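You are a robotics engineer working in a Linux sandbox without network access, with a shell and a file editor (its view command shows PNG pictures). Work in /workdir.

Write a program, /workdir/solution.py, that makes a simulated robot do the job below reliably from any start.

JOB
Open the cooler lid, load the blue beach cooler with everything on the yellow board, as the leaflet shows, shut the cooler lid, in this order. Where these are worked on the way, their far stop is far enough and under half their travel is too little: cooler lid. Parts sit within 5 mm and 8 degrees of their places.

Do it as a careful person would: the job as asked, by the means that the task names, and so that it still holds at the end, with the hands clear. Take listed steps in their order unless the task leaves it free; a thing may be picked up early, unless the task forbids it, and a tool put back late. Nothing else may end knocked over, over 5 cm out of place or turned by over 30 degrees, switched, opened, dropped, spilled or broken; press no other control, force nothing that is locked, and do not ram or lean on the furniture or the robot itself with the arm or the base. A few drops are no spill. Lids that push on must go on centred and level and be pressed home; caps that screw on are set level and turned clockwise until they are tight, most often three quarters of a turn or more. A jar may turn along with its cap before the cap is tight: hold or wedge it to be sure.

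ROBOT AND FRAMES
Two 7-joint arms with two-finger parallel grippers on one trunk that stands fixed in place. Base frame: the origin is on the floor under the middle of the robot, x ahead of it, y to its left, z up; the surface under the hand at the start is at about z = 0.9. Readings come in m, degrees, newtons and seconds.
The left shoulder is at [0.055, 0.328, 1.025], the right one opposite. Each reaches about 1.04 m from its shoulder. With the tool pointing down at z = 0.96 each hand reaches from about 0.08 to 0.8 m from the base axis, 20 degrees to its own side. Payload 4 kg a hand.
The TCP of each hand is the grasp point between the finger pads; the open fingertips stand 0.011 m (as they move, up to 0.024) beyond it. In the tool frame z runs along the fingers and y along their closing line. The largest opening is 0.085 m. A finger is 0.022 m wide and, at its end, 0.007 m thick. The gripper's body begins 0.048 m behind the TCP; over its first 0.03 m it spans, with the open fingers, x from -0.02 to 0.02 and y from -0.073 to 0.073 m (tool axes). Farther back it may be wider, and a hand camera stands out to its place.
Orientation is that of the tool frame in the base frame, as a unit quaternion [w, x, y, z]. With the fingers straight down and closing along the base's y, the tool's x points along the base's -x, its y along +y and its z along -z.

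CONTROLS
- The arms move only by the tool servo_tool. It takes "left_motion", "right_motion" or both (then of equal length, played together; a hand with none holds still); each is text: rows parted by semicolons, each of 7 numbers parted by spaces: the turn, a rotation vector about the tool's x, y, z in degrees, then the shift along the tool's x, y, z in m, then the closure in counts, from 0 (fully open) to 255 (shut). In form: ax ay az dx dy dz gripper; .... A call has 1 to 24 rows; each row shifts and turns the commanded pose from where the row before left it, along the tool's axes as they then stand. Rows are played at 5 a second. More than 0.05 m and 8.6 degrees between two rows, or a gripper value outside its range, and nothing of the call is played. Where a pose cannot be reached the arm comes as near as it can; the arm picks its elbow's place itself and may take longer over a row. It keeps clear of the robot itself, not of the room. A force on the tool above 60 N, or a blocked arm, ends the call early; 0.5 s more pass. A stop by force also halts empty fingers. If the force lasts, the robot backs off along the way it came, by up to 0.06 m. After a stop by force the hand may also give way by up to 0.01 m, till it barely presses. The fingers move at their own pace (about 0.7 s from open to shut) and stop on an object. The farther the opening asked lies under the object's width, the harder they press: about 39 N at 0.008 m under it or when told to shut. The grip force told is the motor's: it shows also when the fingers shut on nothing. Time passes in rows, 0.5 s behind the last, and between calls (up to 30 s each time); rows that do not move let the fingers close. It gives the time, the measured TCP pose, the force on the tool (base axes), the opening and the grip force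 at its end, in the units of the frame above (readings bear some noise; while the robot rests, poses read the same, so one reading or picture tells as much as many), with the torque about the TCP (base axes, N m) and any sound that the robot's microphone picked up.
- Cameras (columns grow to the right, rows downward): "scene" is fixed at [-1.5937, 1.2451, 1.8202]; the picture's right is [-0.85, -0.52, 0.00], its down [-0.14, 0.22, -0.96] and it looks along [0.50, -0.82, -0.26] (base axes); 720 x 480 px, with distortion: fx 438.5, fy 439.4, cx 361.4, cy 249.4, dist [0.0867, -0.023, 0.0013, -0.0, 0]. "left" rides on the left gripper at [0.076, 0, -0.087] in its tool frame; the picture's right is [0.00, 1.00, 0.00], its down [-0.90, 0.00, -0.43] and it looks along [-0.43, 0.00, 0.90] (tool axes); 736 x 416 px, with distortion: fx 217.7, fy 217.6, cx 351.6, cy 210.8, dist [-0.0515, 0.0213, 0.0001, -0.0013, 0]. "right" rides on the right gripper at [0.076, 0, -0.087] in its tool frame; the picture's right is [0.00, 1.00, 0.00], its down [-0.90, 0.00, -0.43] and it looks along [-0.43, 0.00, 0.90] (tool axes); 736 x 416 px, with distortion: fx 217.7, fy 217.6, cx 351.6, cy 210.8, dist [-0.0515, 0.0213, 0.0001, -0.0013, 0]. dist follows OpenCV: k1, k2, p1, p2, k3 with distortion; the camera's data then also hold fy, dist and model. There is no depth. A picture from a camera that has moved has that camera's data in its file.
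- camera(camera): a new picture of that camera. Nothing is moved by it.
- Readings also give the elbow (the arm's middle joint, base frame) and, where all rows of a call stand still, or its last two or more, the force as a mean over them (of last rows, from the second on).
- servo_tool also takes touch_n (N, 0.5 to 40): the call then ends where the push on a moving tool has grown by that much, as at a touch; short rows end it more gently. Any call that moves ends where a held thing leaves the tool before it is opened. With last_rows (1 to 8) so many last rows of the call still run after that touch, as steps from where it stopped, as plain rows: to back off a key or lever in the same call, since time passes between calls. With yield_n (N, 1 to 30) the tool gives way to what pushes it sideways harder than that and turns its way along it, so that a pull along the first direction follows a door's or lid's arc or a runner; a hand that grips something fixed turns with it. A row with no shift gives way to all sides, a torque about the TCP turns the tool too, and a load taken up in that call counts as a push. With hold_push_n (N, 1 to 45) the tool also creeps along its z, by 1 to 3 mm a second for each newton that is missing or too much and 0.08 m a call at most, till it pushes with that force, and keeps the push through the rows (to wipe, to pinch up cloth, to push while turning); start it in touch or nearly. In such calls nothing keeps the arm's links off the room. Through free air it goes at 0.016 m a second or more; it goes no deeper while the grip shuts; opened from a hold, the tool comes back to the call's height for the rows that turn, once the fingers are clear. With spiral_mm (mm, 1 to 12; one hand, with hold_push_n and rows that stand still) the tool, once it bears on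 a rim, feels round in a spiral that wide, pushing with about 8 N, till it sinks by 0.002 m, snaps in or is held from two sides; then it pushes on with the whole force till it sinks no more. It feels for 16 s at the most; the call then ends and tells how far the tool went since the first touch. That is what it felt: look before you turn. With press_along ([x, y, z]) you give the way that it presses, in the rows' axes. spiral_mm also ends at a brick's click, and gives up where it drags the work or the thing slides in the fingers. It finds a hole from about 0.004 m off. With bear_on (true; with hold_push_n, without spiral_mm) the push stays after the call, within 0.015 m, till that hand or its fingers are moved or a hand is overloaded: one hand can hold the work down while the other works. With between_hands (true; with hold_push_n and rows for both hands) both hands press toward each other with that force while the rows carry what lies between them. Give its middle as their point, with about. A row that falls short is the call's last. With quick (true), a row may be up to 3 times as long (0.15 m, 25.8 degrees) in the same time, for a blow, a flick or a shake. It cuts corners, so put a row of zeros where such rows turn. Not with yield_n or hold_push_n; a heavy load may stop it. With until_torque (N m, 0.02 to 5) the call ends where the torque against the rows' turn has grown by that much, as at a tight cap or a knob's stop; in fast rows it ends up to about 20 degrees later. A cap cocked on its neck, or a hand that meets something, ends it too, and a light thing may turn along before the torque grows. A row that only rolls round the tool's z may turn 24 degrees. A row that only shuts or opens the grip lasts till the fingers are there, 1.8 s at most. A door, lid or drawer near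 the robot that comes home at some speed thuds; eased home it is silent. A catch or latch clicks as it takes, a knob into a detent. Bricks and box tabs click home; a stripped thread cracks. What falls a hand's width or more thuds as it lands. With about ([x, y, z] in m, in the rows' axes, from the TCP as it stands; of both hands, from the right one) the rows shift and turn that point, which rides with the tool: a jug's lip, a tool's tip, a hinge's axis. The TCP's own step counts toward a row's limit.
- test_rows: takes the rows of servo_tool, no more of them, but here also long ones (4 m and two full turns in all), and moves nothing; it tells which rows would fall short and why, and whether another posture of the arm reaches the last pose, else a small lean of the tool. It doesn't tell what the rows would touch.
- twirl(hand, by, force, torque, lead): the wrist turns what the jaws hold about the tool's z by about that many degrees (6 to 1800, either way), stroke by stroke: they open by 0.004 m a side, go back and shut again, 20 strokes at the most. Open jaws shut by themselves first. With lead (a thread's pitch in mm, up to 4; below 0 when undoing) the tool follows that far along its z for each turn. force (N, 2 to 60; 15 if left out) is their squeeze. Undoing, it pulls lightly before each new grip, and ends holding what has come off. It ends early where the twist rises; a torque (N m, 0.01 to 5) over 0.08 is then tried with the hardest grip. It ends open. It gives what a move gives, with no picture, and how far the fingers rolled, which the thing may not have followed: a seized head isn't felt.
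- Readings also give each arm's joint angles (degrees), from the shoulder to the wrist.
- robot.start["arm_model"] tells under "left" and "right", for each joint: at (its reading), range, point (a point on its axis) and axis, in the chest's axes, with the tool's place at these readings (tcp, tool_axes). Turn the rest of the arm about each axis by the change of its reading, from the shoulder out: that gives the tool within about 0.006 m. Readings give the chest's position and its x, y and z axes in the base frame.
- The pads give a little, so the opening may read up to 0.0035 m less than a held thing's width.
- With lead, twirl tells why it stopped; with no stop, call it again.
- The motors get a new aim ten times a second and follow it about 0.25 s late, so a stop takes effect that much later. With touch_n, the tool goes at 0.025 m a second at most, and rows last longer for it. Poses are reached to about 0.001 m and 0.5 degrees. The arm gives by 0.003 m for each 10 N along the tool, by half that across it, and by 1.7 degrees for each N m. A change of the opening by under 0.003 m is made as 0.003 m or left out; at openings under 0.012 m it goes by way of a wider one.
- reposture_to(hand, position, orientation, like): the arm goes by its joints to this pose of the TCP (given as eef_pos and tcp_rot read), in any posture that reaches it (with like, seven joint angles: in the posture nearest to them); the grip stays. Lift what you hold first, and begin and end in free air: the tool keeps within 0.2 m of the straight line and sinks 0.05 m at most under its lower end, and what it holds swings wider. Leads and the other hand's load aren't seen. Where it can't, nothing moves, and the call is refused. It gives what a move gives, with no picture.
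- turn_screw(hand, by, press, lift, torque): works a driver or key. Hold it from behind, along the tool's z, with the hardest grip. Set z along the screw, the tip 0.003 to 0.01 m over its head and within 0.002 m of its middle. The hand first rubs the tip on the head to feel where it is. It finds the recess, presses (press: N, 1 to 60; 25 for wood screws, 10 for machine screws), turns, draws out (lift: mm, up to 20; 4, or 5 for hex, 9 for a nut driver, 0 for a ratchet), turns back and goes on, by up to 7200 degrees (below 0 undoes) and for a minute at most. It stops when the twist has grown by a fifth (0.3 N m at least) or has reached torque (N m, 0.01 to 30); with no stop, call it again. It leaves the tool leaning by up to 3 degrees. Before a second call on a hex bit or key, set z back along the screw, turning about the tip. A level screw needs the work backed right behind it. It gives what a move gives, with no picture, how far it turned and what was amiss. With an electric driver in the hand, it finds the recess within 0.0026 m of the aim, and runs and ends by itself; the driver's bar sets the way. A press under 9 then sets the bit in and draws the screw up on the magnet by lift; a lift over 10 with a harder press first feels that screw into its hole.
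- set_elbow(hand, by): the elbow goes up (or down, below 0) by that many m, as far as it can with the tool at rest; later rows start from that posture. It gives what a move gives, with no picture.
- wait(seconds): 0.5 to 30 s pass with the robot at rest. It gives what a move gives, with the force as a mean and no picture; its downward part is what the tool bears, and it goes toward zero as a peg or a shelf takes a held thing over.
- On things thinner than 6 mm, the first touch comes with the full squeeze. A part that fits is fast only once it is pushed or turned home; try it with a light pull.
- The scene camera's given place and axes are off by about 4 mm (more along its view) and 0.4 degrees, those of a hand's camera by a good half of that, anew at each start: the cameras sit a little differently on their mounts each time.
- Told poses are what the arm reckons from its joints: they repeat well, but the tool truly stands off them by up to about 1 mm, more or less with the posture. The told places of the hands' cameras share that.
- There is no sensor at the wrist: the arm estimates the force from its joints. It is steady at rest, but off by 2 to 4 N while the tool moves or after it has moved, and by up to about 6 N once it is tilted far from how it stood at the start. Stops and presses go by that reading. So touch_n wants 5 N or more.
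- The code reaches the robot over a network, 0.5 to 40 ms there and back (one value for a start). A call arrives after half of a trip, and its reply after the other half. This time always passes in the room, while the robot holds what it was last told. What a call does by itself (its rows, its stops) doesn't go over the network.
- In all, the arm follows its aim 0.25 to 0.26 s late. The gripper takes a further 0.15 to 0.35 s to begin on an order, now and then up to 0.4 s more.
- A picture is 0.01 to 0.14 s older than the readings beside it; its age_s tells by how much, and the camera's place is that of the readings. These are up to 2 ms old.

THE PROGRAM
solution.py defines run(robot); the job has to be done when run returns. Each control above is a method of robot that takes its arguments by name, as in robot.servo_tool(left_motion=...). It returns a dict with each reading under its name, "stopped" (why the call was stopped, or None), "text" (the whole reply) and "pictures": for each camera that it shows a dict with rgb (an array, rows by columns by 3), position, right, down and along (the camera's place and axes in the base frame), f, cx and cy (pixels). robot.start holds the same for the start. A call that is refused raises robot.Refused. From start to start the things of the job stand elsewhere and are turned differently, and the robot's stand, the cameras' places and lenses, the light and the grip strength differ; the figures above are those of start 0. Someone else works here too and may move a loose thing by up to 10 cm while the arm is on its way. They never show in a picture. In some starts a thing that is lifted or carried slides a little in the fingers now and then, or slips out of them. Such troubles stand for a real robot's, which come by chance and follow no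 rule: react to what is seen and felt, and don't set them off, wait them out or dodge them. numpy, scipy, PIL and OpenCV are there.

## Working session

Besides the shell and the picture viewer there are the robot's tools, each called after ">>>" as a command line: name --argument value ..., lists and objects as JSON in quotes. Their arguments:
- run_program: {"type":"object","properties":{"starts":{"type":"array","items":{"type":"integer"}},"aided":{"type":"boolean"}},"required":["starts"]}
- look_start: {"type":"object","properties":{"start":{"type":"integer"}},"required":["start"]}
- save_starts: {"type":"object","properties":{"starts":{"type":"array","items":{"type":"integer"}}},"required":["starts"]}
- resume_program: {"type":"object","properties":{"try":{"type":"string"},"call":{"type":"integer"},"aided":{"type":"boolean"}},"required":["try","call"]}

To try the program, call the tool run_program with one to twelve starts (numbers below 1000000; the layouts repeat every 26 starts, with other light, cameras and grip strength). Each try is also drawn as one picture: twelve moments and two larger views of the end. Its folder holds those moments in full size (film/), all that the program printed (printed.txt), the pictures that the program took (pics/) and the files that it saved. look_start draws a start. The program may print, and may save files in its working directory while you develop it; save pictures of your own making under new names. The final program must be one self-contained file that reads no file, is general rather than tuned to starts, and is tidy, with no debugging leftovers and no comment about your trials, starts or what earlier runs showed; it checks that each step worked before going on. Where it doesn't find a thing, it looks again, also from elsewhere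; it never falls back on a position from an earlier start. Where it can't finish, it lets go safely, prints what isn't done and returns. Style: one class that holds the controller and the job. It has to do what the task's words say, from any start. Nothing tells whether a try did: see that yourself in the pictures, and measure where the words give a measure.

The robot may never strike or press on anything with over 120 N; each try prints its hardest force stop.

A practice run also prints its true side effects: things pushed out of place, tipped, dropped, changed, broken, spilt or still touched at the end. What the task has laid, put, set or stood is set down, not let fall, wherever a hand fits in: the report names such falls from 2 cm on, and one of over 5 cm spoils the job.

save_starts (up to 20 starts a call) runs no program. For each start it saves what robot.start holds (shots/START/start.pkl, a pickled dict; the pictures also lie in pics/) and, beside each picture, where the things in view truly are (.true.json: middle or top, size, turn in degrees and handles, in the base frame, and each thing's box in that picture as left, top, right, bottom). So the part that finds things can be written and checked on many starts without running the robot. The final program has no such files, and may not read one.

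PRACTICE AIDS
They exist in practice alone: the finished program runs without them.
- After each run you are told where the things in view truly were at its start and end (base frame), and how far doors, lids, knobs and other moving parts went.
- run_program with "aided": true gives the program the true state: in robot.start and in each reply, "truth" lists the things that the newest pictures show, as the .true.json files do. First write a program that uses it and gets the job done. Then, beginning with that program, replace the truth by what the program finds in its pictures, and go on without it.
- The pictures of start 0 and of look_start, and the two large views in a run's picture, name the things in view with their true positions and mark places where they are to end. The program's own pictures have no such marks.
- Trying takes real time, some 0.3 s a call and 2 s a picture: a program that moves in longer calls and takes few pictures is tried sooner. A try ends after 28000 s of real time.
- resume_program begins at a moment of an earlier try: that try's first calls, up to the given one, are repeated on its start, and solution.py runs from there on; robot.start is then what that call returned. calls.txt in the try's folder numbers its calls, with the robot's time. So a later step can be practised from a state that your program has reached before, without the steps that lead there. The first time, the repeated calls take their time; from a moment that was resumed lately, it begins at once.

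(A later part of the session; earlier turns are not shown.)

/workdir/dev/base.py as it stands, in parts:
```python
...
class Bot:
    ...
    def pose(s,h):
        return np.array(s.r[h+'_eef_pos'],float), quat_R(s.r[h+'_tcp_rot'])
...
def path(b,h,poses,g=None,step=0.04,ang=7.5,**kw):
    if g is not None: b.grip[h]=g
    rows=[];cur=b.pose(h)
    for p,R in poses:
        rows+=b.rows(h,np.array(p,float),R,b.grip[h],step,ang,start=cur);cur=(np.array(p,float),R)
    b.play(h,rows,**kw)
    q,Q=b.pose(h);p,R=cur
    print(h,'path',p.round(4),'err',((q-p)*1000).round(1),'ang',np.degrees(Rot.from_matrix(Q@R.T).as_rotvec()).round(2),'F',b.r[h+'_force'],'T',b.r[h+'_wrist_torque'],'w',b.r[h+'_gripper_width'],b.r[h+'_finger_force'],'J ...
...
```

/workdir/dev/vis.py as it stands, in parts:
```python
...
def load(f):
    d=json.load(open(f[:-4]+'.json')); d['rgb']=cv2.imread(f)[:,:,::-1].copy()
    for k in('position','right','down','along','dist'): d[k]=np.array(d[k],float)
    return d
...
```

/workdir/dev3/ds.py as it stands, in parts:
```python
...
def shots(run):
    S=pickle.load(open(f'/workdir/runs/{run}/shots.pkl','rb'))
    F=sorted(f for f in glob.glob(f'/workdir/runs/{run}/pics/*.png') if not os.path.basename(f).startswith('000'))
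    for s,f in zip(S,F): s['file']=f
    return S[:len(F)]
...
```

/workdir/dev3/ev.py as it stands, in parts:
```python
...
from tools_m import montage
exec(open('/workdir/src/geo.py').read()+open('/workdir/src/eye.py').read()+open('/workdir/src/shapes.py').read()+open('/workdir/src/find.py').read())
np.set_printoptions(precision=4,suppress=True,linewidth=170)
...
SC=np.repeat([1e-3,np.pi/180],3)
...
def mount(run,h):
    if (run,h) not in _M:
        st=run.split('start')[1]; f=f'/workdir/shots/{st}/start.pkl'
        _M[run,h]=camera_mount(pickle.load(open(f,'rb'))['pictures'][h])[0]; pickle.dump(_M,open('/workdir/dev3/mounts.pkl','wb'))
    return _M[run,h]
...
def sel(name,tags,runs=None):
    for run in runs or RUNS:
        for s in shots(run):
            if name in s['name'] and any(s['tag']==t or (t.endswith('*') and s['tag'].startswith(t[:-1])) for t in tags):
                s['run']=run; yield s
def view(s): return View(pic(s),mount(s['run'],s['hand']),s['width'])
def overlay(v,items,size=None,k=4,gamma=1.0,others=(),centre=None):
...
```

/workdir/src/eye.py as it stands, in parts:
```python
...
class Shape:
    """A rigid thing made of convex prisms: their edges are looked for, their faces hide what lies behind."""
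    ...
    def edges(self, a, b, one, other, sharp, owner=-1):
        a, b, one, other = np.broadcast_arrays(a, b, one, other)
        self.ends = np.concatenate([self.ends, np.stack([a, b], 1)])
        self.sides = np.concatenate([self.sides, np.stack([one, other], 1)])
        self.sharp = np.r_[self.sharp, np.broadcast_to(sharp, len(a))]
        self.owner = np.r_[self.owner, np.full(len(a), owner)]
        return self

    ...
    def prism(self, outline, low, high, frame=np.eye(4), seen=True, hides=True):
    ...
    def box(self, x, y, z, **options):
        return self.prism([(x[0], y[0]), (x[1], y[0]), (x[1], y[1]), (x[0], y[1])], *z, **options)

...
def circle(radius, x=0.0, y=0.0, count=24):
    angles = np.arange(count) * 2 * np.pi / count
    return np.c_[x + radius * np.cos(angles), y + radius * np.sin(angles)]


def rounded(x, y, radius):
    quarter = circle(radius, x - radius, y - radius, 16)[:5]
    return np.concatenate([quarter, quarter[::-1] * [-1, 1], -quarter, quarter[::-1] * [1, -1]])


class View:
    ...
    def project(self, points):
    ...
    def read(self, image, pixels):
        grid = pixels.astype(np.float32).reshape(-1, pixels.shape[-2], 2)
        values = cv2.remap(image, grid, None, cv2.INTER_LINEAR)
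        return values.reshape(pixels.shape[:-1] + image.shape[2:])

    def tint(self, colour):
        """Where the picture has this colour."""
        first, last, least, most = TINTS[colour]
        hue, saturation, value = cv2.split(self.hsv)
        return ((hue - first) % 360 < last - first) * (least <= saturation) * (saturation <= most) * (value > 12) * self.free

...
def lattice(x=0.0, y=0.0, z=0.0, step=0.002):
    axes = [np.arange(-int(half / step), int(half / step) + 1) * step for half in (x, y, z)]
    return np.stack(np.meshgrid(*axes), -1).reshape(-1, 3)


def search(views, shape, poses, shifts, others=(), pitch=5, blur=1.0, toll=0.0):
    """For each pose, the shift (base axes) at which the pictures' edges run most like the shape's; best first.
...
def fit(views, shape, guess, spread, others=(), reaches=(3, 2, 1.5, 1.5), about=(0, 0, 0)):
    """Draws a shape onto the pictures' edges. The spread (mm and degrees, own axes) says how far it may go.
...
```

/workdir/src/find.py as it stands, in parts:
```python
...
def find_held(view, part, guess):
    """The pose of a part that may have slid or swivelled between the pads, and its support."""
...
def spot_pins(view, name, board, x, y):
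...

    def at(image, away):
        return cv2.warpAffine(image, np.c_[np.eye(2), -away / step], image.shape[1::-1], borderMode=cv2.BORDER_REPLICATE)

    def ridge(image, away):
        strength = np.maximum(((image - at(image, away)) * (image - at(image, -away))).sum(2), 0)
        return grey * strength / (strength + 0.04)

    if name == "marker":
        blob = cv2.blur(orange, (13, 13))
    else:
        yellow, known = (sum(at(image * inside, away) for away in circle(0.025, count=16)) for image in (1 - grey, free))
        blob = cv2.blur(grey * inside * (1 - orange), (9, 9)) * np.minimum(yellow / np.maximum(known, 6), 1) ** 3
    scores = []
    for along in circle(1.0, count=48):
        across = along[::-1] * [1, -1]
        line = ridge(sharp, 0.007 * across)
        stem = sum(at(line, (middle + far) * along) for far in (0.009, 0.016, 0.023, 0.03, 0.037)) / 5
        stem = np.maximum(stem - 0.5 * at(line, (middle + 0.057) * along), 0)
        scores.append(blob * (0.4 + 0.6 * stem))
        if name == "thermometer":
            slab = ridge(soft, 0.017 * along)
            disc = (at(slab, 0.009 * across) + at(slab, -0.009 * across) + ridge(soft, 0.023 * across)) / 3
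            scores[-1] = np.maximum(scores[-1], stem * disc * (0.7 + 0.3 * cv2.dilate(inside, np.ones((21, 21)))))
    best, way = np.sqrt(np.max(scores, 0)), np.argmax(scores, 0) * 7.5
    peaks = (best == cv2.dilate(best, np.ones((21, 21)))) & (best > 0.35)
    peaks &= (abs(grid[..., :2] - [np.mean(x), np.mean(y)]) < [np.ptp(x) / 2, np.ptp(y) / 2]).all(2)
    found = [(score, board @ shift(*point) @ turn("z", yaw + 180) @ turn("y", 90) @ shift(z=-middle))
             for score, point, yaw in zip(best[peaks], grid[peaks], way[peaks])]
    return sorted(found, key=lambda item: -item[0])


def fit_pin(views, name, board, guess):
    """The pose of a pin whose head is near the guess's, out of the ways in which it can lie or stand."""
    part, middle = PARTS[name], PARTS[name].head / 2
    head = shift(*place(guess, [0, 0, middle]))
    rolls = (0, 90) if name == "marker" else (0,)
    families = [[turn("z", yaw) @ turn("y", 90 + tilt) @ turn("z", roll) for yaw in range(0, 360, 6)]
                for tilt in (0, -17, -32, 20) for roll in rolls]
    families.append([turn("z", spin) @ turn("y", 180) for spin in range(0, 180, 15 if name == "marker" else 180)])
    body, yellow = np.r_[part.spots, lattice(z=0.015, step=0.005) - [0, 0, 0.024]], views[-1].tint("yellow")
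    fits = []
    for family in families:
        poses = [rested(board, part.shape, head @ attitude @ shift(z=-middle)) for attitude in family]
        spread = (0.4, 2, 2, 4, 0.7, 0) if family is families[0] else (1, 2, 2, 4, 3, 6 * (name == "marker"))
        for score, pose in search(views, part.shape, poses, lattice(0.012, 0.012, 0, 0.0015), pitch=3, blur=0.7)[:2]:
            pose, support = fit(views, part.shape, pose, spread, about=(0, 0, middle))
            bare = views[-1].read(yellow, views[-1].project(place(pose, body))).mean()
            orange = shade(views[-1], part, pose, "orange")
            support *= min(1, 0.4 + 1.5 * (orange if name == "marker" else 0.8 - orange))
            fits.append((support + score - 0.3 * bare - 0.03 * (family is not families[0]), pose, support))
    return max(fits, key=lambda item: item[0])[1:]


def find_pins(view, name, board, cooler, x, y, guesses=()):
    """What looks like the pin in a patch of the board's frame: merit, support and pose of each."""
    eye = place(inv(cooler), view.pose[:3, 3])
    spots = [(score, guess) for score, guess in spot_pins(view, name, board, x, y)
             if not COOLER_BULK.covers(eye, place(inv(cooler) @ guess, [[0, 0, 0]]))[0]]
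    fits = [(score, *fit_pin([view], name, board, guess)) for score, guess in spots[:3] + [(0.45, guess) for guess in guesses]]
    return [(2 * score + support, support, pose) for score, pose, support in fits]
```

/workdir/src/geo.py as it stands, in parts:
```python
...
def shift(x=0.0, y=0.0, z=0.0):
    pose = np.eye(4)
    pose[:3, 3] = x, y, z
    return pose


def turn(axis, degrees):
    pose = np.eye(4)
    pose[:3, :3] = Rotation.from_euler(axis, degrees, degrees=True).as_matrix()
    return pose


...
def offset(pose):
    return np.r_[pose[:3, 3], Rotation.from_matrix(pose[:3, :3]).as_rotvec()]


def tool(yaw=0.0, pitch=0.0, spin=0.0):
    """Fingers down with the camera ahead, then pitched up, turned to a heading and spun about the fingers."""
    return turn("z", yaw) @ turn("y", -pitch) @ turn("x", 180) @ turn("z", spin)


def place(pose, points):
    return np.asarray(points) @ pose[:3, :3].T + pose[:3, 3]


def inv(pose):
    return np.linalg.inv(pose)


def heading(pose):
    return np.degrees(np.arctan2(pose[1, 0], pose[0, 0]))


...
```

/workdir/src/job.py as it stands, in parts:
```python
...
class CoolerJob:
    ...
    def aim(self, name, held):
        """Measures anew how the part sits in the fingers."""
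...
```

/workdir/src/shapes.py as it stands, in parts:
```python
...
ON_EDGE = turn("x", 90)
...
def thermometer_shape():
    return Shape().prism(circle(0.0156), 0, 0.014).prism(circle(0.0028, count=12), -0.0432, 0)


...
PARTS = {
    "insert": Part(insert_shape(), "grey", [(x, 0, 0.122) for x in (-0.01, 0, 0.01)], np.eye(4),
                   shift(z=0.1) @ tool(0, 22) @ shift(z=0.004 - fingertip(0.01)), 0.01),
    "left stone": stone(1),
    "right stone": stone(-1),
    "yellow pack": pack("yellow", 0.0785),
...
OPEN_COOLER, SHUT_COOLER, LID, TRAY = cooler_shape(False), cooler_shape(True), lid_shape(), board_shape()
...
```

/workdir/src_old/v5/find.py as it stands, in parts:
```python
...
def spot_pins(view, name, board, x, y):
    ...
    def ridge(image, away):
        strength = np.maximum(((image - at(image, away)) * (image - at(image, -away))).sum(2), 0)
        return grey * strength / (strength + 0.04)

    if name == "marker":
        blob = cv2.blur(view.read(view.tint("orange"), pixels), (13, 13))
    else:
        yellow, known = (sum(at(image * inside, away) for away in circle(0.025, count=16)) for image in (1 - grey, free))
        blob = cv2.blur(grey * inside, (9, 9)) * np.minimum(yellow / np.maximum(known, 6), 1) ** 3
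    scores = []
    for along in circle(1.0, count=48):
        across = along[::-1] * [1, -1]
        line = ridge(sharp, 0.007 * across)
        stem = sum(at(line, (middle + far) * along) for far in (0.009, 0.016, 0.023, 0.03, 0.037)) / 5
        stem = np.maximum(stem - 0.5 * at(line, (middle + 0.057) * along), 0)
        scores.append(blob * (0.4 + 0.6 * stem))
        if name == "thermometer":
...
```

```bash
cd /workdir && cat > dev3/w5.py <<'E'
exec(open('/workdir/dev3/ev.py').read())
ims=[]
for a in sys.argv[1].split(','):
    r,st,i,name=a.split(':'); run=f'{r}_start{st}'; s=shots(run)[int(i)]; s['run']=run; v=view(s); name={'m':'marker','t':'thermometer'}[name]
    t=[t for t in s['truth'] if 'marker' in t['name']][0]; c=v.project(np.array([t['centre']]))[0]
    x,y,_=place(inv(s['board']),t['centre'])
    F=find_pins(v,name,s['board'],s['cooler'],(x-.06,x+.06),(y-.06,y+.06))
    o=(c-[35,35]).round().astype(int); cr=lambda im:cv2.resize(im[o[1]:o[1]+70,o[0]:o[0]+70],None,fx=4,fy=4,interpolation=cv2.INTER_NEAREST)
    h=v.hsv[o[1]:o[1]+70,o[0]:o[0]+70].reshape(-1,3); h=h[(h[:,0]<38)&(h[:,1]>0.15)]
    print(a,[(round(float(m),2),round(float(su),2),((p[:3,3]-t['centre'])*1000).round()) for m,su,p in F],np.percentile(h[:,0],[10,50,90]).round(),np.percentile(h[:,1],[10,50,90]).round(2))
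    ims+=[np.vstack([overlay(v,[(PARTS[name].shape,max(F,key=lambda f:f[0])[2])] if F else [(TRAY,s['board'])],size=(70,70),centre=c),cr(np.dstack([v.tint('orange')*255]*3).astype(np.uint8))])]
cv2.imwrite('v/a.png',np.hstack(ims))
E
grep LOOK runs/026_start25/log.txt | sed -n 44,50p; python3 dev3/w5.py 026:18:40:t,026:18:41:t,026:18:42:t,026:25:44:m,026:25:46:m
```

```text
 381.0   LOOK 43 marker locate_pin<locate_pin
 384.2   LOOK 44 marker see_pin<see_pin
 391.7   LOOK 45 marker see_pin<see_pin
 401.6   LOOK 46 marker look_inside<is_loaded
 405.8   LOOK 47 marker locate_pin<locate_pin
 427.5   LOOK 48 marker look_inside<is_loaded
 436.2   LOOK 49 marker locate_pin<locate_pin
026:18:40:t [(1.82, 0.41, array([21., -8.,  9.])), (1.34, 0.24, array([-8., -2., 13.])), (1.24, 0.52, array([-51., -48.,  19.]))] [22. 25. 33.] [0.42 0.66 0.72]
026:18:41:t [(1.93, 0.45, array([-15.,   1.,  10.])), (1.37, 0.37, array([34., 11., 10.])), (1.32, 0.52, array([-55., -36.,  13.]))] [20. 23. 33.] [0.29 0.5  0.64]
026:18:42:t [(1.55, 0.23, array([-8.,  3., 10.])), (1.56, 0.47, array([ 3., -9., 19.])), (1.46, 0.51, array([-36., -32.,  20.]))] [21. 24. 34.] [0.34 0.58 0.67]
026:25:44:m [(2.27, 0.56, array([-4., -9., -6.]))] [25. 27. 35.] [0.3  0.63 0.74]
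026:25:46:m [] [22. 23. 31.] [0.3  0.62 0.83]Traceback (most recent call last):
  File "/workdir/dev3/w5.py", line 12, in <module>
    cv2.imwrite('v/a.png',np.hstack(ims))
                          ~~~~~~~~~^^^^^
    return _nx.concatenate(arrs, 1, dtype=dtype, casting=casting)
           ~~~~~~~~~~~~~~~^^^^^^^^^^^^^^^^^^^^^^^^^^^^^^^^^^^^^^^
ValueError: all the input array dimensions except for the concatenation axis must match exactly, but along dimension 0, the array at index 0 has size 560 and the array at index 4 has size 492
```

View /workdir/v/a.png

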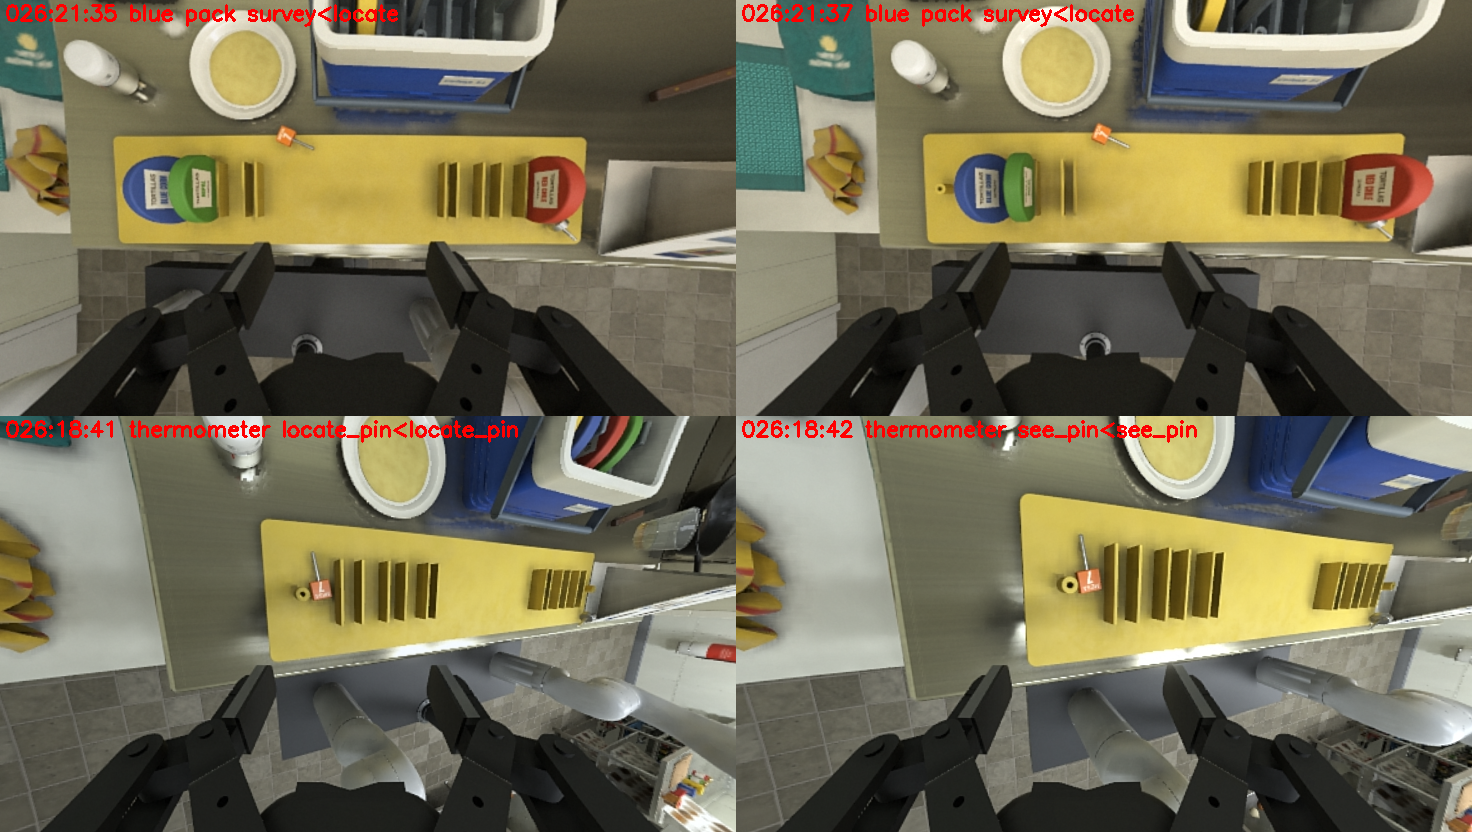

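```bash
cd /workdir && python3 - <<'E'
def sub(f,a,b):
    s=open(f).read(); assert s.count(a)==1,(f,a,s.count(a)); open(f,'w').write(s.replace(a,b))
F='src/find.py'
sub(F,'''    if name == "marker":
        blob = cv2.blur(orange, (13, 13))
    else:
''','''    blob, allowed = cv2.blur(orange, (13, 13)), 1
    if name == "thermometer":
        allowed = cv2.dilate(blob, np.ones((25, 25))) < 0.45
''')
sub(F,"cv2.blur(grey * inside * (1 - orange), (9, 9))","cv2.blur(grey * inside, (9, 9))")
sub(F,"best, way = np.sqrt(np.max(scores, 0)),","best, way = allowed * np.sqrt(np.max(scores, 0)),")
sub(F,'''            fits.append((support + score - 0.3 * bare - 0.03 * (family is not families[0]), pose, support))''',
'''            likely = 0.08 * pose[:3, 2] @ guess[:3, 2] + 0.03 * (family is families[0])
            fits.append((support + score - 0.3 * bare + likely, pose, support))''')
E
cat > dev3/w6.py <<'E'
exec(open('/workdir/dev3/ev.py').read())
from multiprocessing import Pool
runs=sorted({os.path.basename(d) for p in sys.argv[1].split(',') for d in glob.glob(f'/workdir/runs/{p}*') if os.path.exists(d+'/shots.pkl')},key=lambda r:int(r.split('start')[1]))
items=[];seen={}
for run in runs:
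    S=shots(run)
    for i,s in enumerate(S):
        name='marker' if 'marker' in s['name'] else 'thermometer' if 'thermo' in s['name'] else None
        first=s['tag'].startswith('see_pin') and not S[i-1]['tag'].startswith('see_pin') 
        if not name or not (s['tag'].startswith('locate_pin') or first): continue
        k=(run.split('start')[1],s['name'],s['tag'],tuple(s['tcp'][:3,3].round(1)),tuple(s['tcp'][:3,2].round(1)))
        if k in seen: continue
        seen[k]=1; s['run']=run; s['i']=i; items.append((name,s))
def job(a):
    name,s=a; v=view(s); board=s['board']
    t=[t for t in s['truth'] if name in t['name']]
    eye=place(inv(board),v.pose[:3,3]); aim=eye+(inv(board)@v.pose)[:3,2]*0.35; y=min((-0.32,0,0.32),key=lambda y:abs(y-aim[1]))
    xs,ys=(-0.15,0.22),np.clip([y-0.26,y+0.26],-0.49,0.58); c=np.array(t[0]['centre']) if t else np.zeros(3); cb=place(inv(board),c)
    near=s['tag'].startswith('see')
    if near:
        if np.linalg.norm(c-s['tcp'][:3,3])>0.3: return None
        xs,ys=(cb[0]-.06,cb[0]+.06),(cb[1]-.06,cb[1]+.06)
    F=find_pins(v,name,board,s['cooler'],xs,ys); mid=PARTS[name].head/2-0.022
    T=[];W=[]
    for m,su,p in F:
        e=np.linalg.norm(place(p,[0,0,mid])-c); tl=np.degrees(np.arccos(p[2,2]))-(t[0]['tilt'] if t else 0)
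        (T if e<0.012 else W).append((round(float(m),2),round(float(su),2),round(e*1000),round(tl)))
    inview=bool(t) and ys[0]<cb[1]<ys[1] and c[2]<0.95
    return s['run'],s['i'],name[:4],'near' if near else 'far',inview,max(T,default=None),max(W,default=None)
cv2.setNumThreads(1)
for n,s in items: mount(s['run'],s['hand'])
with Pool(2) as P: R=[r for r in P.map(job,items) if r]
for r in R:
    t,w=r[5],r[6]
    if (r[4] and (t is None or t[0]<1.9 or abs(t[3])>8)) or (w and w[0]>1.45 and (t is None or w[0]>t[0]-0.25)): print(*r)
print(len(R),'shots; true merits',{n:np.percentile([r[5][0] for r in R if r[5] and r[2]==n],[0,10,50]) for n in ('mark','ther')})
E
time python3 dev3/w6.py 026,022,021
```

```text
021_start0 6 ther far True (2.1, 0.74, 3, 0) (1.92, 0.5, 148, -33)
021_start2 7 ther far True (1.95, 0.49, 4, 0) (1.96, 0.54, 133, 0)
026_start3 6 ther far True None (1.9, 0.52, 98, 0)
026_start3 7 ther far True None (2.02, 0.56, 86, 0)
026_start4 53 mark far False None (1.6, 0.48, 458, 51)
026_start4 54 mark far False None (1.61, 0.47, 957, 59)
026_start4 55 mark far False None (1.96, 0.56, 461, 104)
026_start5 7 ther far True None (2.2, 0.48, 49, 0)
026_start6 6 ther far True (1.89, 0.64, 1, 0) (1.72, 0.49, 31, -32)
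026_start6 7 ther far True None (1.96, 0.68, 230, -16)
026_start6 8 ther near True (1.75, 0.64, 1, 0) (1.56, 0.41, 30, -17)
021_start16 7 ther far True (2.13, 0.51, 4, 0) (1.95, 0.51, 93, 0)
022_start17 6 ther far True (1.91, 0.46, 2, 0) (1.88, 0.45, 134, 0)
022_start17 7 ther far True (2.08, 0.53, 2, 0) (2.02, 0.52, 139, 0)
022_start18 6 ther far True None (1.99, 0.53, 158, 0)
022_start18 7 ther far True None (2.02, 0.53, 193, 20)
022_start18 36 ther far True (1.67, 0.61, 1, 0) None
022_start18 37 ther far True None (1.3, 0.46, 53, -17)
022_start18 40 ther far False None (1.68, 0.36, 815, 20)
022_start19 7 ther far True (2.26, 0.53, 1, 0) (2.08, 0.55, 172, 0)
022_start20 7 ther far True (2.14, 0.52, 3, 0) (1.96, 0.56, 177, 0)
022_start21 7 ther far True None (2.03, 0.56, 168, 0)
026_start22 6 ther far True (1.83, 0.53, 6, -17) (1.83, 0.5, 121, -15)
026_start22 7 ther far True None (1.98, 0.51, 155, 0)
026_start22 47 mark far True (2.62, 0.71, 8, -17) (2.15, 0.49, 179, 0)
022_start23 7 ther far True (2.06, 0.5, 3, 0) (2.04, 0.51, 154, 0)
022_start24 47 mark far True None (1.93, 0.56, 12, 20)
026_start25 6 ther far True (2.3, 0.59, 2, 0) (2.06, 0.55, 153, -15)
026_start25 44 mark near True (2.27, 0.56, 6, -18) None
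126 shots; true merits {'mark': array([1.99, 2.27, 2.52]), 'ther': array([1.67 , 1.972, 2.35 ])}
real	1m44.401s
user	3m10.984s
sys	0m2.228s
```

```bash
cd /workdir && cat > dev3/w7.py <<'E'
exec(open('/workdir/dev3/ev.py').read())
import copy
runs=sorted({os.path.basename(d) for d in glob.glob('/workdir/runs/02[126]_start*') if os.path.exists(d+'/shots.pkl')},key=lambda r:int(r.split('start')[1]))
def stress(sh,n):
    c=copy.deepcopy(sh); tip=(sh.ends[...,2]<-0.04).all(1)
    for _ in range(n): c.edges(*sh.ends[tip].swapaxes(0,1),*sh.sides[tip].swapaxes(0,1),True,1)
    return c
def mk(r,z0,z1,th=0.0055,tip=-0.0432):
    sh=Shape().prism(rounded(th,(z1-z0)/2,r)+[0,(z0+z1)/2],-0.0147,0.0147,ON_EDGE) if r else Shape().box((-th,th),(-0.0147,0.0147),(z0,z1))
    return sh.prism(circle(0.0028,count=12),tip,0)
V={'marker':[('now',mk(0,.0004,.0275)),('now+6',stress(mk(0,.0004,.0275),6)),('r2',mk(.002,0,.028,.006)),('r2+6',stress(mk(.002,0,.028,.006),6)),('r3+6',stress(mk(.003,0,.028,.006),6)),('r2+12',stress(mk(.002,0,.028,.006),12))],
   'thermometer':[('now',thermometer_shape()),('+6',stress(thermometer_shape(),6)),('+12',stress(thermometer_shape(),12))]}
for name in V:
  part=PARTS[name]; E={k:[] for k,_ in V[name]}
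  for s in sel(name,['aim*'],runs):
    v=view(s); t=[t for t in s['truth'] if name in t['name']][0]
    if t['tilt']>0: continue
    T=v.tool@inv(part.hold); T=shift(*t['centre'])@turn('z',heading(T))@shift(z=0.044-t['size'][2]/2)
    for k,sh in V[name]:
        q=copy.copy(part); q.shape=sh
        for dx,dz,sw in ((0,0,0),(4,-3,5)):
            g=shift(dx/1e3,0,dz/1e3)@v.tool@turn('y',sw)@inv(v.tool)@T
            p,su=find_held(v,q,g); e=(place(p,[0,0,-0.044])-place(T,[0,0,-0.044]))*1000
            E[k].append([*e,(offset(inv(T)@p)/SC)[4],su])
  for k,e in E.items():
    e=np.array(e); print(name[:4],k,len(e),'mean',e.mean(0).round(2),'sd',e.std(0).round(2),'maxx',abs(e[:,0]).max().round(1))
E
python3 dev3/w7.py; python3 - <<'E'
import pickle
S=pickle.load(open('/workdir/runs/026_start21/shots.pkl','rb'))
print([(t['name'],t['size']) for t in S[35]['truth'] if 'size' in t][:9])
E
```

```text
mark now 32 mean [-1.2   0.11 -0.38  2.09  0.86] sd [2.17 0.6  1.26 2.03 0.03] maxx 4.9
mark now+6 32 mean [-1.36  0.14 -0.3   2.75  0.83] sd [5.5  0.63 1.78 4.78 0.07] maxx 18.6
mark r2 32 mean [-0.07  0.12 -0.51  0.7   0.86] sd [2.8  0.6  1.35 3.04 0.04] maxx 7.1
mark r2+6 32 mean [-2.49  0.13 -0.17  2.55  0.87] sd [6.19 0.64 1.68 5.82 0.07] maxx 17.9
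mark r3+6 32 mean [-1.76  0.12 -1.23  1.7   0.86] sd [8.14 0.64 3.95 6.86 0.07] maxx 18.0
mark r2+12 32 mean [-3.32  0.12 -0.41  2.97  0.88] sd [7.81 0.65 2.23 6.41 0.07] maxx 18.0
ther now 14 mean [ 1.28  0.02 -1.55  0.51  0.85] sd [1.36 0.85 1.33 0.26 0.02] maxx 3.9
ther +6 14 mean [ 1.66 -0.   -1.64  0.27  0.88] sd [1.23 0.88 1.26 0.21 0.02] maxx 3.8
ther +12 14 mean [ 1.78 -0.03 -1.72  0.27  0.9 ] sd [1.37 0.89 1.15 0.23 0.02] maxx 3.8
[('cooler insert', [0.245, 0.165, 0.122]), ('warming stone', [0.014, 0.114, 0.106]), ('warming stone', [0.014, 0.114, 0.106]), ('yellow tortilla pack', [0.026, 0.115, 0.106]), ('blue tortilla pack', [0.026, 0.115, 0.106]), ('red tortilla pack', [0.026, 0.115, 0.106]), ('green tortilla pack', [0.026, 0.115, 0.106]), ('dial thermometer', [0.032, 0.032, 0.058]), ('table marker', [0.03, 0.012, 0.072])]
```

```bash
cd /workdir && cat > dev3/w8.py <<'E'
src=open('/workdir/dev3/w7.py').read()
exec(src[:src.index("V={")])
def overshoot(view, pose):
    grid = np.stack(np.meshgrid(0, [-0.0045, -0.0013, 0.0013, 0.0045], -np.arange(0.028, 0.06, 0.0003), indexing="ij"), -1)[0]
    rgb = np.log(view.read(view.rgb, view.project(place(pose, grid))) + 12)
    contrast = np.minimum(*(np.linalg.norm(rgb[a] - rgb[b], axis=1) for a, b in ((0, 1), (3, 2)))) if MIN else np.linalg.norm(rgb[0]-rgb[1],axis=1)+np.linalg.norm(rgb[3]-rgb[2],axis=1)
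    return -grid[0, np.cumsum(contrast - TH * np.median(contrast[:45])).argmax(), 2] - L
def find_held2(view, part, guess):
    grasp = place(inv(guess), view.tool[:3, 3])
    swivels = np.arange(-15, 15.1, 1.5)
    poses = [view.tool @ turn("y", angle) @ inv(view.tool) @ guess for angle in swivels]
    found = search([view], part.shape, poses, lattice(0.009, 0, 0.012, 0.001) @ view.tool[:3, :3].T, pitch=3, blur=0.8, toll=10)
    fits=[fit([view], part.shape, pose, (1.5,0.4,1.5,0.4,SW,0.4), about=(0,0,0.007)) for _, pose in found]
    return max(fits, key=lambda item: item[1]-K*abs(overshoot(view,item[0])))
D={}
for name in ('marker','thermometer'):
  part=PARTS[name]; D[name]=[]
  for s in sel(name,['aim*'],runs):
    v=view(s); t=[t for t in s['truth'] if name in t['name']][0]
    if t['tilt']>0: continue
    T=v.tool@inv(part.hold); T=shift(*t['centre'])@turn('z',heading(T))@shift(z=0.044-t['size'][2]/2); D[name].append((v,T))
for MIN,TH in ((0,0.3),(0,0.4),(1,0.3)):
    L=0.044
    for name in D: print(MIN,TH,name[:4],np.array([overshoot(v,T)*1000 for v,T in D[name]]).round(1))
MIN,TH,SW=0,0.35,0.3
for L,K in ((0.045,60),(0.046,60),(0.046,150)):
  for name,k,sh in (('marker','now',mk(0,.0004,.0275)),('marker','r2',mk(.002,0,.028,.006)),('thermometer','now',thermometer_shape())):
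    q=copy.copy(PARTS[name]); q.shape=sh; e=[]
    for v,T in D[name]:
        for dx,dz,sw in ((0,0,0),(4,-3,5)):
            g=shift(dx/1e3,0,dz/1e3)@v.tool@turn('y',sw)@inv(v.tool)@T
            p,su=find_held2(v,q,g); e.append([*(place(p,[0,0,-0.044])-place(T,[0,0,-0.044]))*1000,(offset(inv(T)@p)/SC)[4],su])
    e=np.array(e); print(L,K,name[:4],k,len(e),'mean',e.mean(0).round(2),'sd',e.std(0).round(2),'maxx',abs(e[:,0]).max().round(1))
E
python3 dev3/w8.py
```

```text
0 0.3 mark [15.8 15.8 15.8  2.3  1.4 -1.3  1.4 15.8  2.6  2.   2.9  1.4  1.1  1.7  0.5  6.5]
0 0.3 ther [-0.4 -1.   2.   0.8  1.4  5.9  5.6]
0 0.4 mark [15.8 15.8 15.8  2.   1.1 -1.6  1.1 15.8  2.3  1.7  2.6  1.1  0.5  1.4  0.2  6.2]
0 0.4 ther [-0.7 -1.6  1.4  0.5  0.8  5.3  5.3]
1 0.3 mark [15.8 15.8 15.8  2.   1.1 -1.6  1.4 15.8  2.3  2.   2.9  1.1  0.2  1.7  0.5  5.9]
1 0.3 ther [-0.4 -1.9  1.4  0.2  1.4  5.6  5. ]
0.045 60 mark now 32 mean [-0.51  0.1  -0.01  1.44  0.82] sd [6.23 0.52 2.12 6.27 0.07] maxx 22.5
0.045 60 mark r2 32 mean [ 1.82  0.06 -0.57 -0.79  0.83] sd [8.03 0.49 2.38 7.2  0.07] maxx 20.7
0.045 60 ther now 14 mean [ 1.65  0.04 -1.64  0.26  0.85] sd [1.01 0.76 1.34 0.2  0.03] maxx 3.1
0.046 60 mark now 32 mean [-0.05  0.09  0.16  0.56  0.81] sd [6.27 0.52 2.12 6.36 0.07] maxx 22.5
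0.046 60 mark r2 32 mean [ 2.28  0.06 -0.52 -1.62  0.84] sd [8.01 0.49 2.56 7.08 0.07] maxx 20.7
0.046 60 ther now 14 mean [ 1.65  0.04 -1.64  0.26  0.85] sd [1.01 0.76 1.34 0.2  0.03] maxx 3.1
0.046 150 mark now 32 mean [-0.05  0.09  0.13  0.61  0.8 ] sd [6.25 0.52 2.12 6.32 0.07] maxx 22.5
0.046 150 mark r2 32 mean [ 2.45  0.06 -0.75 -1.57  0.83] sd [8.03 0.49 2.71 7.08 0.07] maxx 20.7
0.046 150 ther now 14 mean [ 1.65  0.04 -1.64  0.26  0.85] sd [1.01 0.76 1.34 0.2  0.03] maxx 3.1
```

```bash
cd /workdir && cat > dev3/w9.py <<'E'
src=open('/workdir/dev3/w8.py').read().replace("src=open","src2=open").replace("exec(src[:src.index(\"V={\")])","exec(src2[:src2.index('V={')].replace('02[126]','02[26]'))")
exec(src[:src.index("for MIN,TH in")])
MIN,TH,L=0,0.4,0.044
for v,T in D['marker']:
    part=PARTS['marker']; out=[]
    for sw in (-6,-3,0,3,6):
        g=v.tool@turn('y',sw)@inv(v.tool)@T
        p=search([v],part.shape,[g],lattice(0.009,0,0.012,0.001)@v.tool[:3,:3].T,pitch=3,blur=0.8,toll=10)[0][1]
        p,su=fit([v],part.shape,p,(1.5,0.4,1.5,0.4,0.05,0.4),about=(0,0,0.007))
        e=(place(p,[0,0,-0.044])-place(T,[0,0,-0.044]))*1000
        out.append(f"{su:.2f} o{overshoot(v,p)*1000:4.1f} x{e[0]:5.1f} z{e[2]:4.1f}")
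    print(' | '.join(out))
E
python3 dev3/w9.py
```

```text
0.80 o 8.3 x  3.9 z 1.0 | 0.90 o 5.0 x  2.3 z 0.1 | 0.82 o 1.7 x -0.2 z-0.2 | 0.83 o-1.3 x -2.9 z-0.2 | 0.82 o-3.4 x -5.5 z-0.2
0.58 o 6.8 x  4.0 z 1.0 | 0.71 o 2.0 x -0.0 z 1.1 | 0.72 o 0.5 x -0.2 z-0.1 | 0.83 o-2.8 x -3.9 z 0.2 | 0.80 o-5.2 x -6.6 z 0.1
0.67 o 8.9 x  6.9 z 2.4 | 0.71 o 5.0 x  4.2 z 2.0 | 0.80 o 1.7 x  1.5 z 1.9 | 0.88 o-0.7 x -0.2 z 1.4 | 0.82 o-2.8 x -1.9 z 0.7
0.80 o 8.3 x  5.9 z 0.3 | 0.82 o 5.0 x  4.3 z-0.7 | 0.78 o 1.4 x  0.9 z-0.5 | 0.87 o-0.4 x -0.5 z-1.0 | 0.82 o-2.5 x -2.2 z-1.7
0.82 o 7.7 x  3.5 z 1.1 | 0.81 o 4.1 x  1.2 z 0.5 | 0.75 o 1.4 x -0.9 z 0.1 | 0.88 o-1.3 x -3.7 z 0.2 | 0.85 o-3.7 x -6.2 z 0.0
0.77 o 7.4 x  3.4 z 1.3 | 0.83 o 4.1 x  2.0 z 0.3 | 0.78 o 0.8 x -0.8 z 0.2 | 0.88 o-1.9 x -3.6 z 0.3 | 0.84 o-3.7 x -5.1 z-0.2
0.82 o 8.3 x  4.0 z 0.6 | 0.86 o 3.5 x  0.2 z 0.7 | 0.75 o 1.1 x -1.1 z-0.2 | 0.81 o-1.6 x -3.5 z-0.3 | 0.83 o-4.3 x -6.7 z 0.0
0.70 o 8.3 x  5.6 z 0.4 | 0.69 o 4.7 x  3.3 z-0.2 | 0.88 o 1.4 x  0.6 z-0.2 | 0.87 o-1.0 x -1.3 z-0.8 | 0.75 o-3.1 x -3.4 z-0.9
0.68 o 8.6 x  6.4 z 0.6 | 0.71 o 5.3 x  4.2 z 0.0 | 0.89 o 1.7 x  0.5 z 0.4 | 0.85 o-0.7 x -1.1 z-0.3 | 0.68 o-2.8 x -3.4 z-0.3
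0.68 o 8.3 x  5.5 z 0.4 | 0.68 o 4.4 x  2.9 z 0.0 | 0.87 o 1.4 x  0.3 z-0.1 | 0.83 o-0.7 x -1.4 z-0.8 | 0.72 o-2.8 x -3.6 z-0.8
0.69 o 8.6 x  7.4 z 0.1 | 0.79 o 5.0 x  5.1 z-0.5 | 0.77 o 1.4 x  1.6 z-0.4 | 0.83 o-0.7 x  0.2 z-1.0 | 0.75 o-2.5 x -1.8 z-1.1
0.47 o 8.6 x  3.1 z-1.9 | 0.62 o 5.3 x  1.5 z-2.8 | 0.66 o 2.3 x -0.4 z-3.3 | 0.68 o-0.7 x -3.2 z-3.3 | 0.54 o-3.1 x -6.2 z-3.0
```

```bash
cd /workdir && cat > dev3/w10.py <<'E'
src=open('/workdir/dev3/w8.py').read().replace("src=open","src2=open").replace("exec(src[:src.index(\"V={\")])","exec(src2[:src2.index('V={')].replace('02[126]','02[26]'))")
exec(src[:src.index("for MIN,TH in")])
MIN,TH=0,0.4
for L,K,SW in ((0.0454,100,0.05),(0.0454,200,0.1)):
  for name in D:
    q=PARTS[name]; e=[]
    for v,T in D[name]:
        for dx,dz,sw in ((0,0,0),(4,-3,5),(-5,6,-8)):
            g=shift(dx/1e3,0,dz/1e3)@v.tool@turn('y',sw)@inv(v.tool)@T
            p,su=find_held2(v,q,g); e.append([*(place(p,[0,0,-0.044])-place(T,[0,0,-0.044]))*1000,(offset(inv(T)@p)/SC)[4],su])
    e=np.array(e); print(L,K,name[:4],len(e),'mean',e.mean(0).round(2),'sd',e.std(0).round(2),e[:,0].round(1))
E
python3 dev3/w10.py
```

```text
0.0454 100 mark 36 mean [ 0.26  0.02 -0.43  0.5   0.81] sd [1.07 0.52 1.27 1.19 0.07] [-0.2 -0.1 -0.4  0.3  1.3 -1.   0.6  1.5  0.4  0.9  2.1 -0.9 -0.9  0.5 -1.  -0.8  1.1 -0.6 -0.2 -0.3 -0.8  0.6  1.1 -0.5  0.5  2.1  0.6  0.3  0.3  0.8  2.2  2.   2.1
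 -1.9 -1.  -1.2]
0.0454 100 ther 15 mean [ 0.81  0.32 -1.96  0.3   0.85] sd [1.36 0.7  1.18 0.47 0.01] [ 0.6  1.5 -0.5  1.8  2.4  1.3  2.4  2.6  2.1  0.5  0.3 -1.7  0.3  0.3 -1.9]
0.0454 200 mark 36 mean [ 0.3   0.03 -0.4   0.38  0.81] sd [1.1  0.52 1.26 1.12 0.07] [-0.2 -0.1 -0.4  0.3  2.  -1.   1.5  1.5  0.4  0.9  2.  -0.8 -0.9  0.5 -1.  -0.8  1.1 -0.8 -1.1 -0.3 -0.8  0.7  1.1  1.1  0.5  2.1  0.6  0.3  0.3  0.8  2.1  2.   1.3
 -1.9 -1.  -1.2]
0.0454 200 ther 15 mean [ 0.8   0.32 -1.95  0.3   0.85] sd [1.36 0.7  1.17 0.47 0.01] [ 0.6  1.6 -0.5  1.8  2.4  1.3  2.3  2.6  2.1  0.5  0.3 -1.7  0.3  0.2 -1.9]
```

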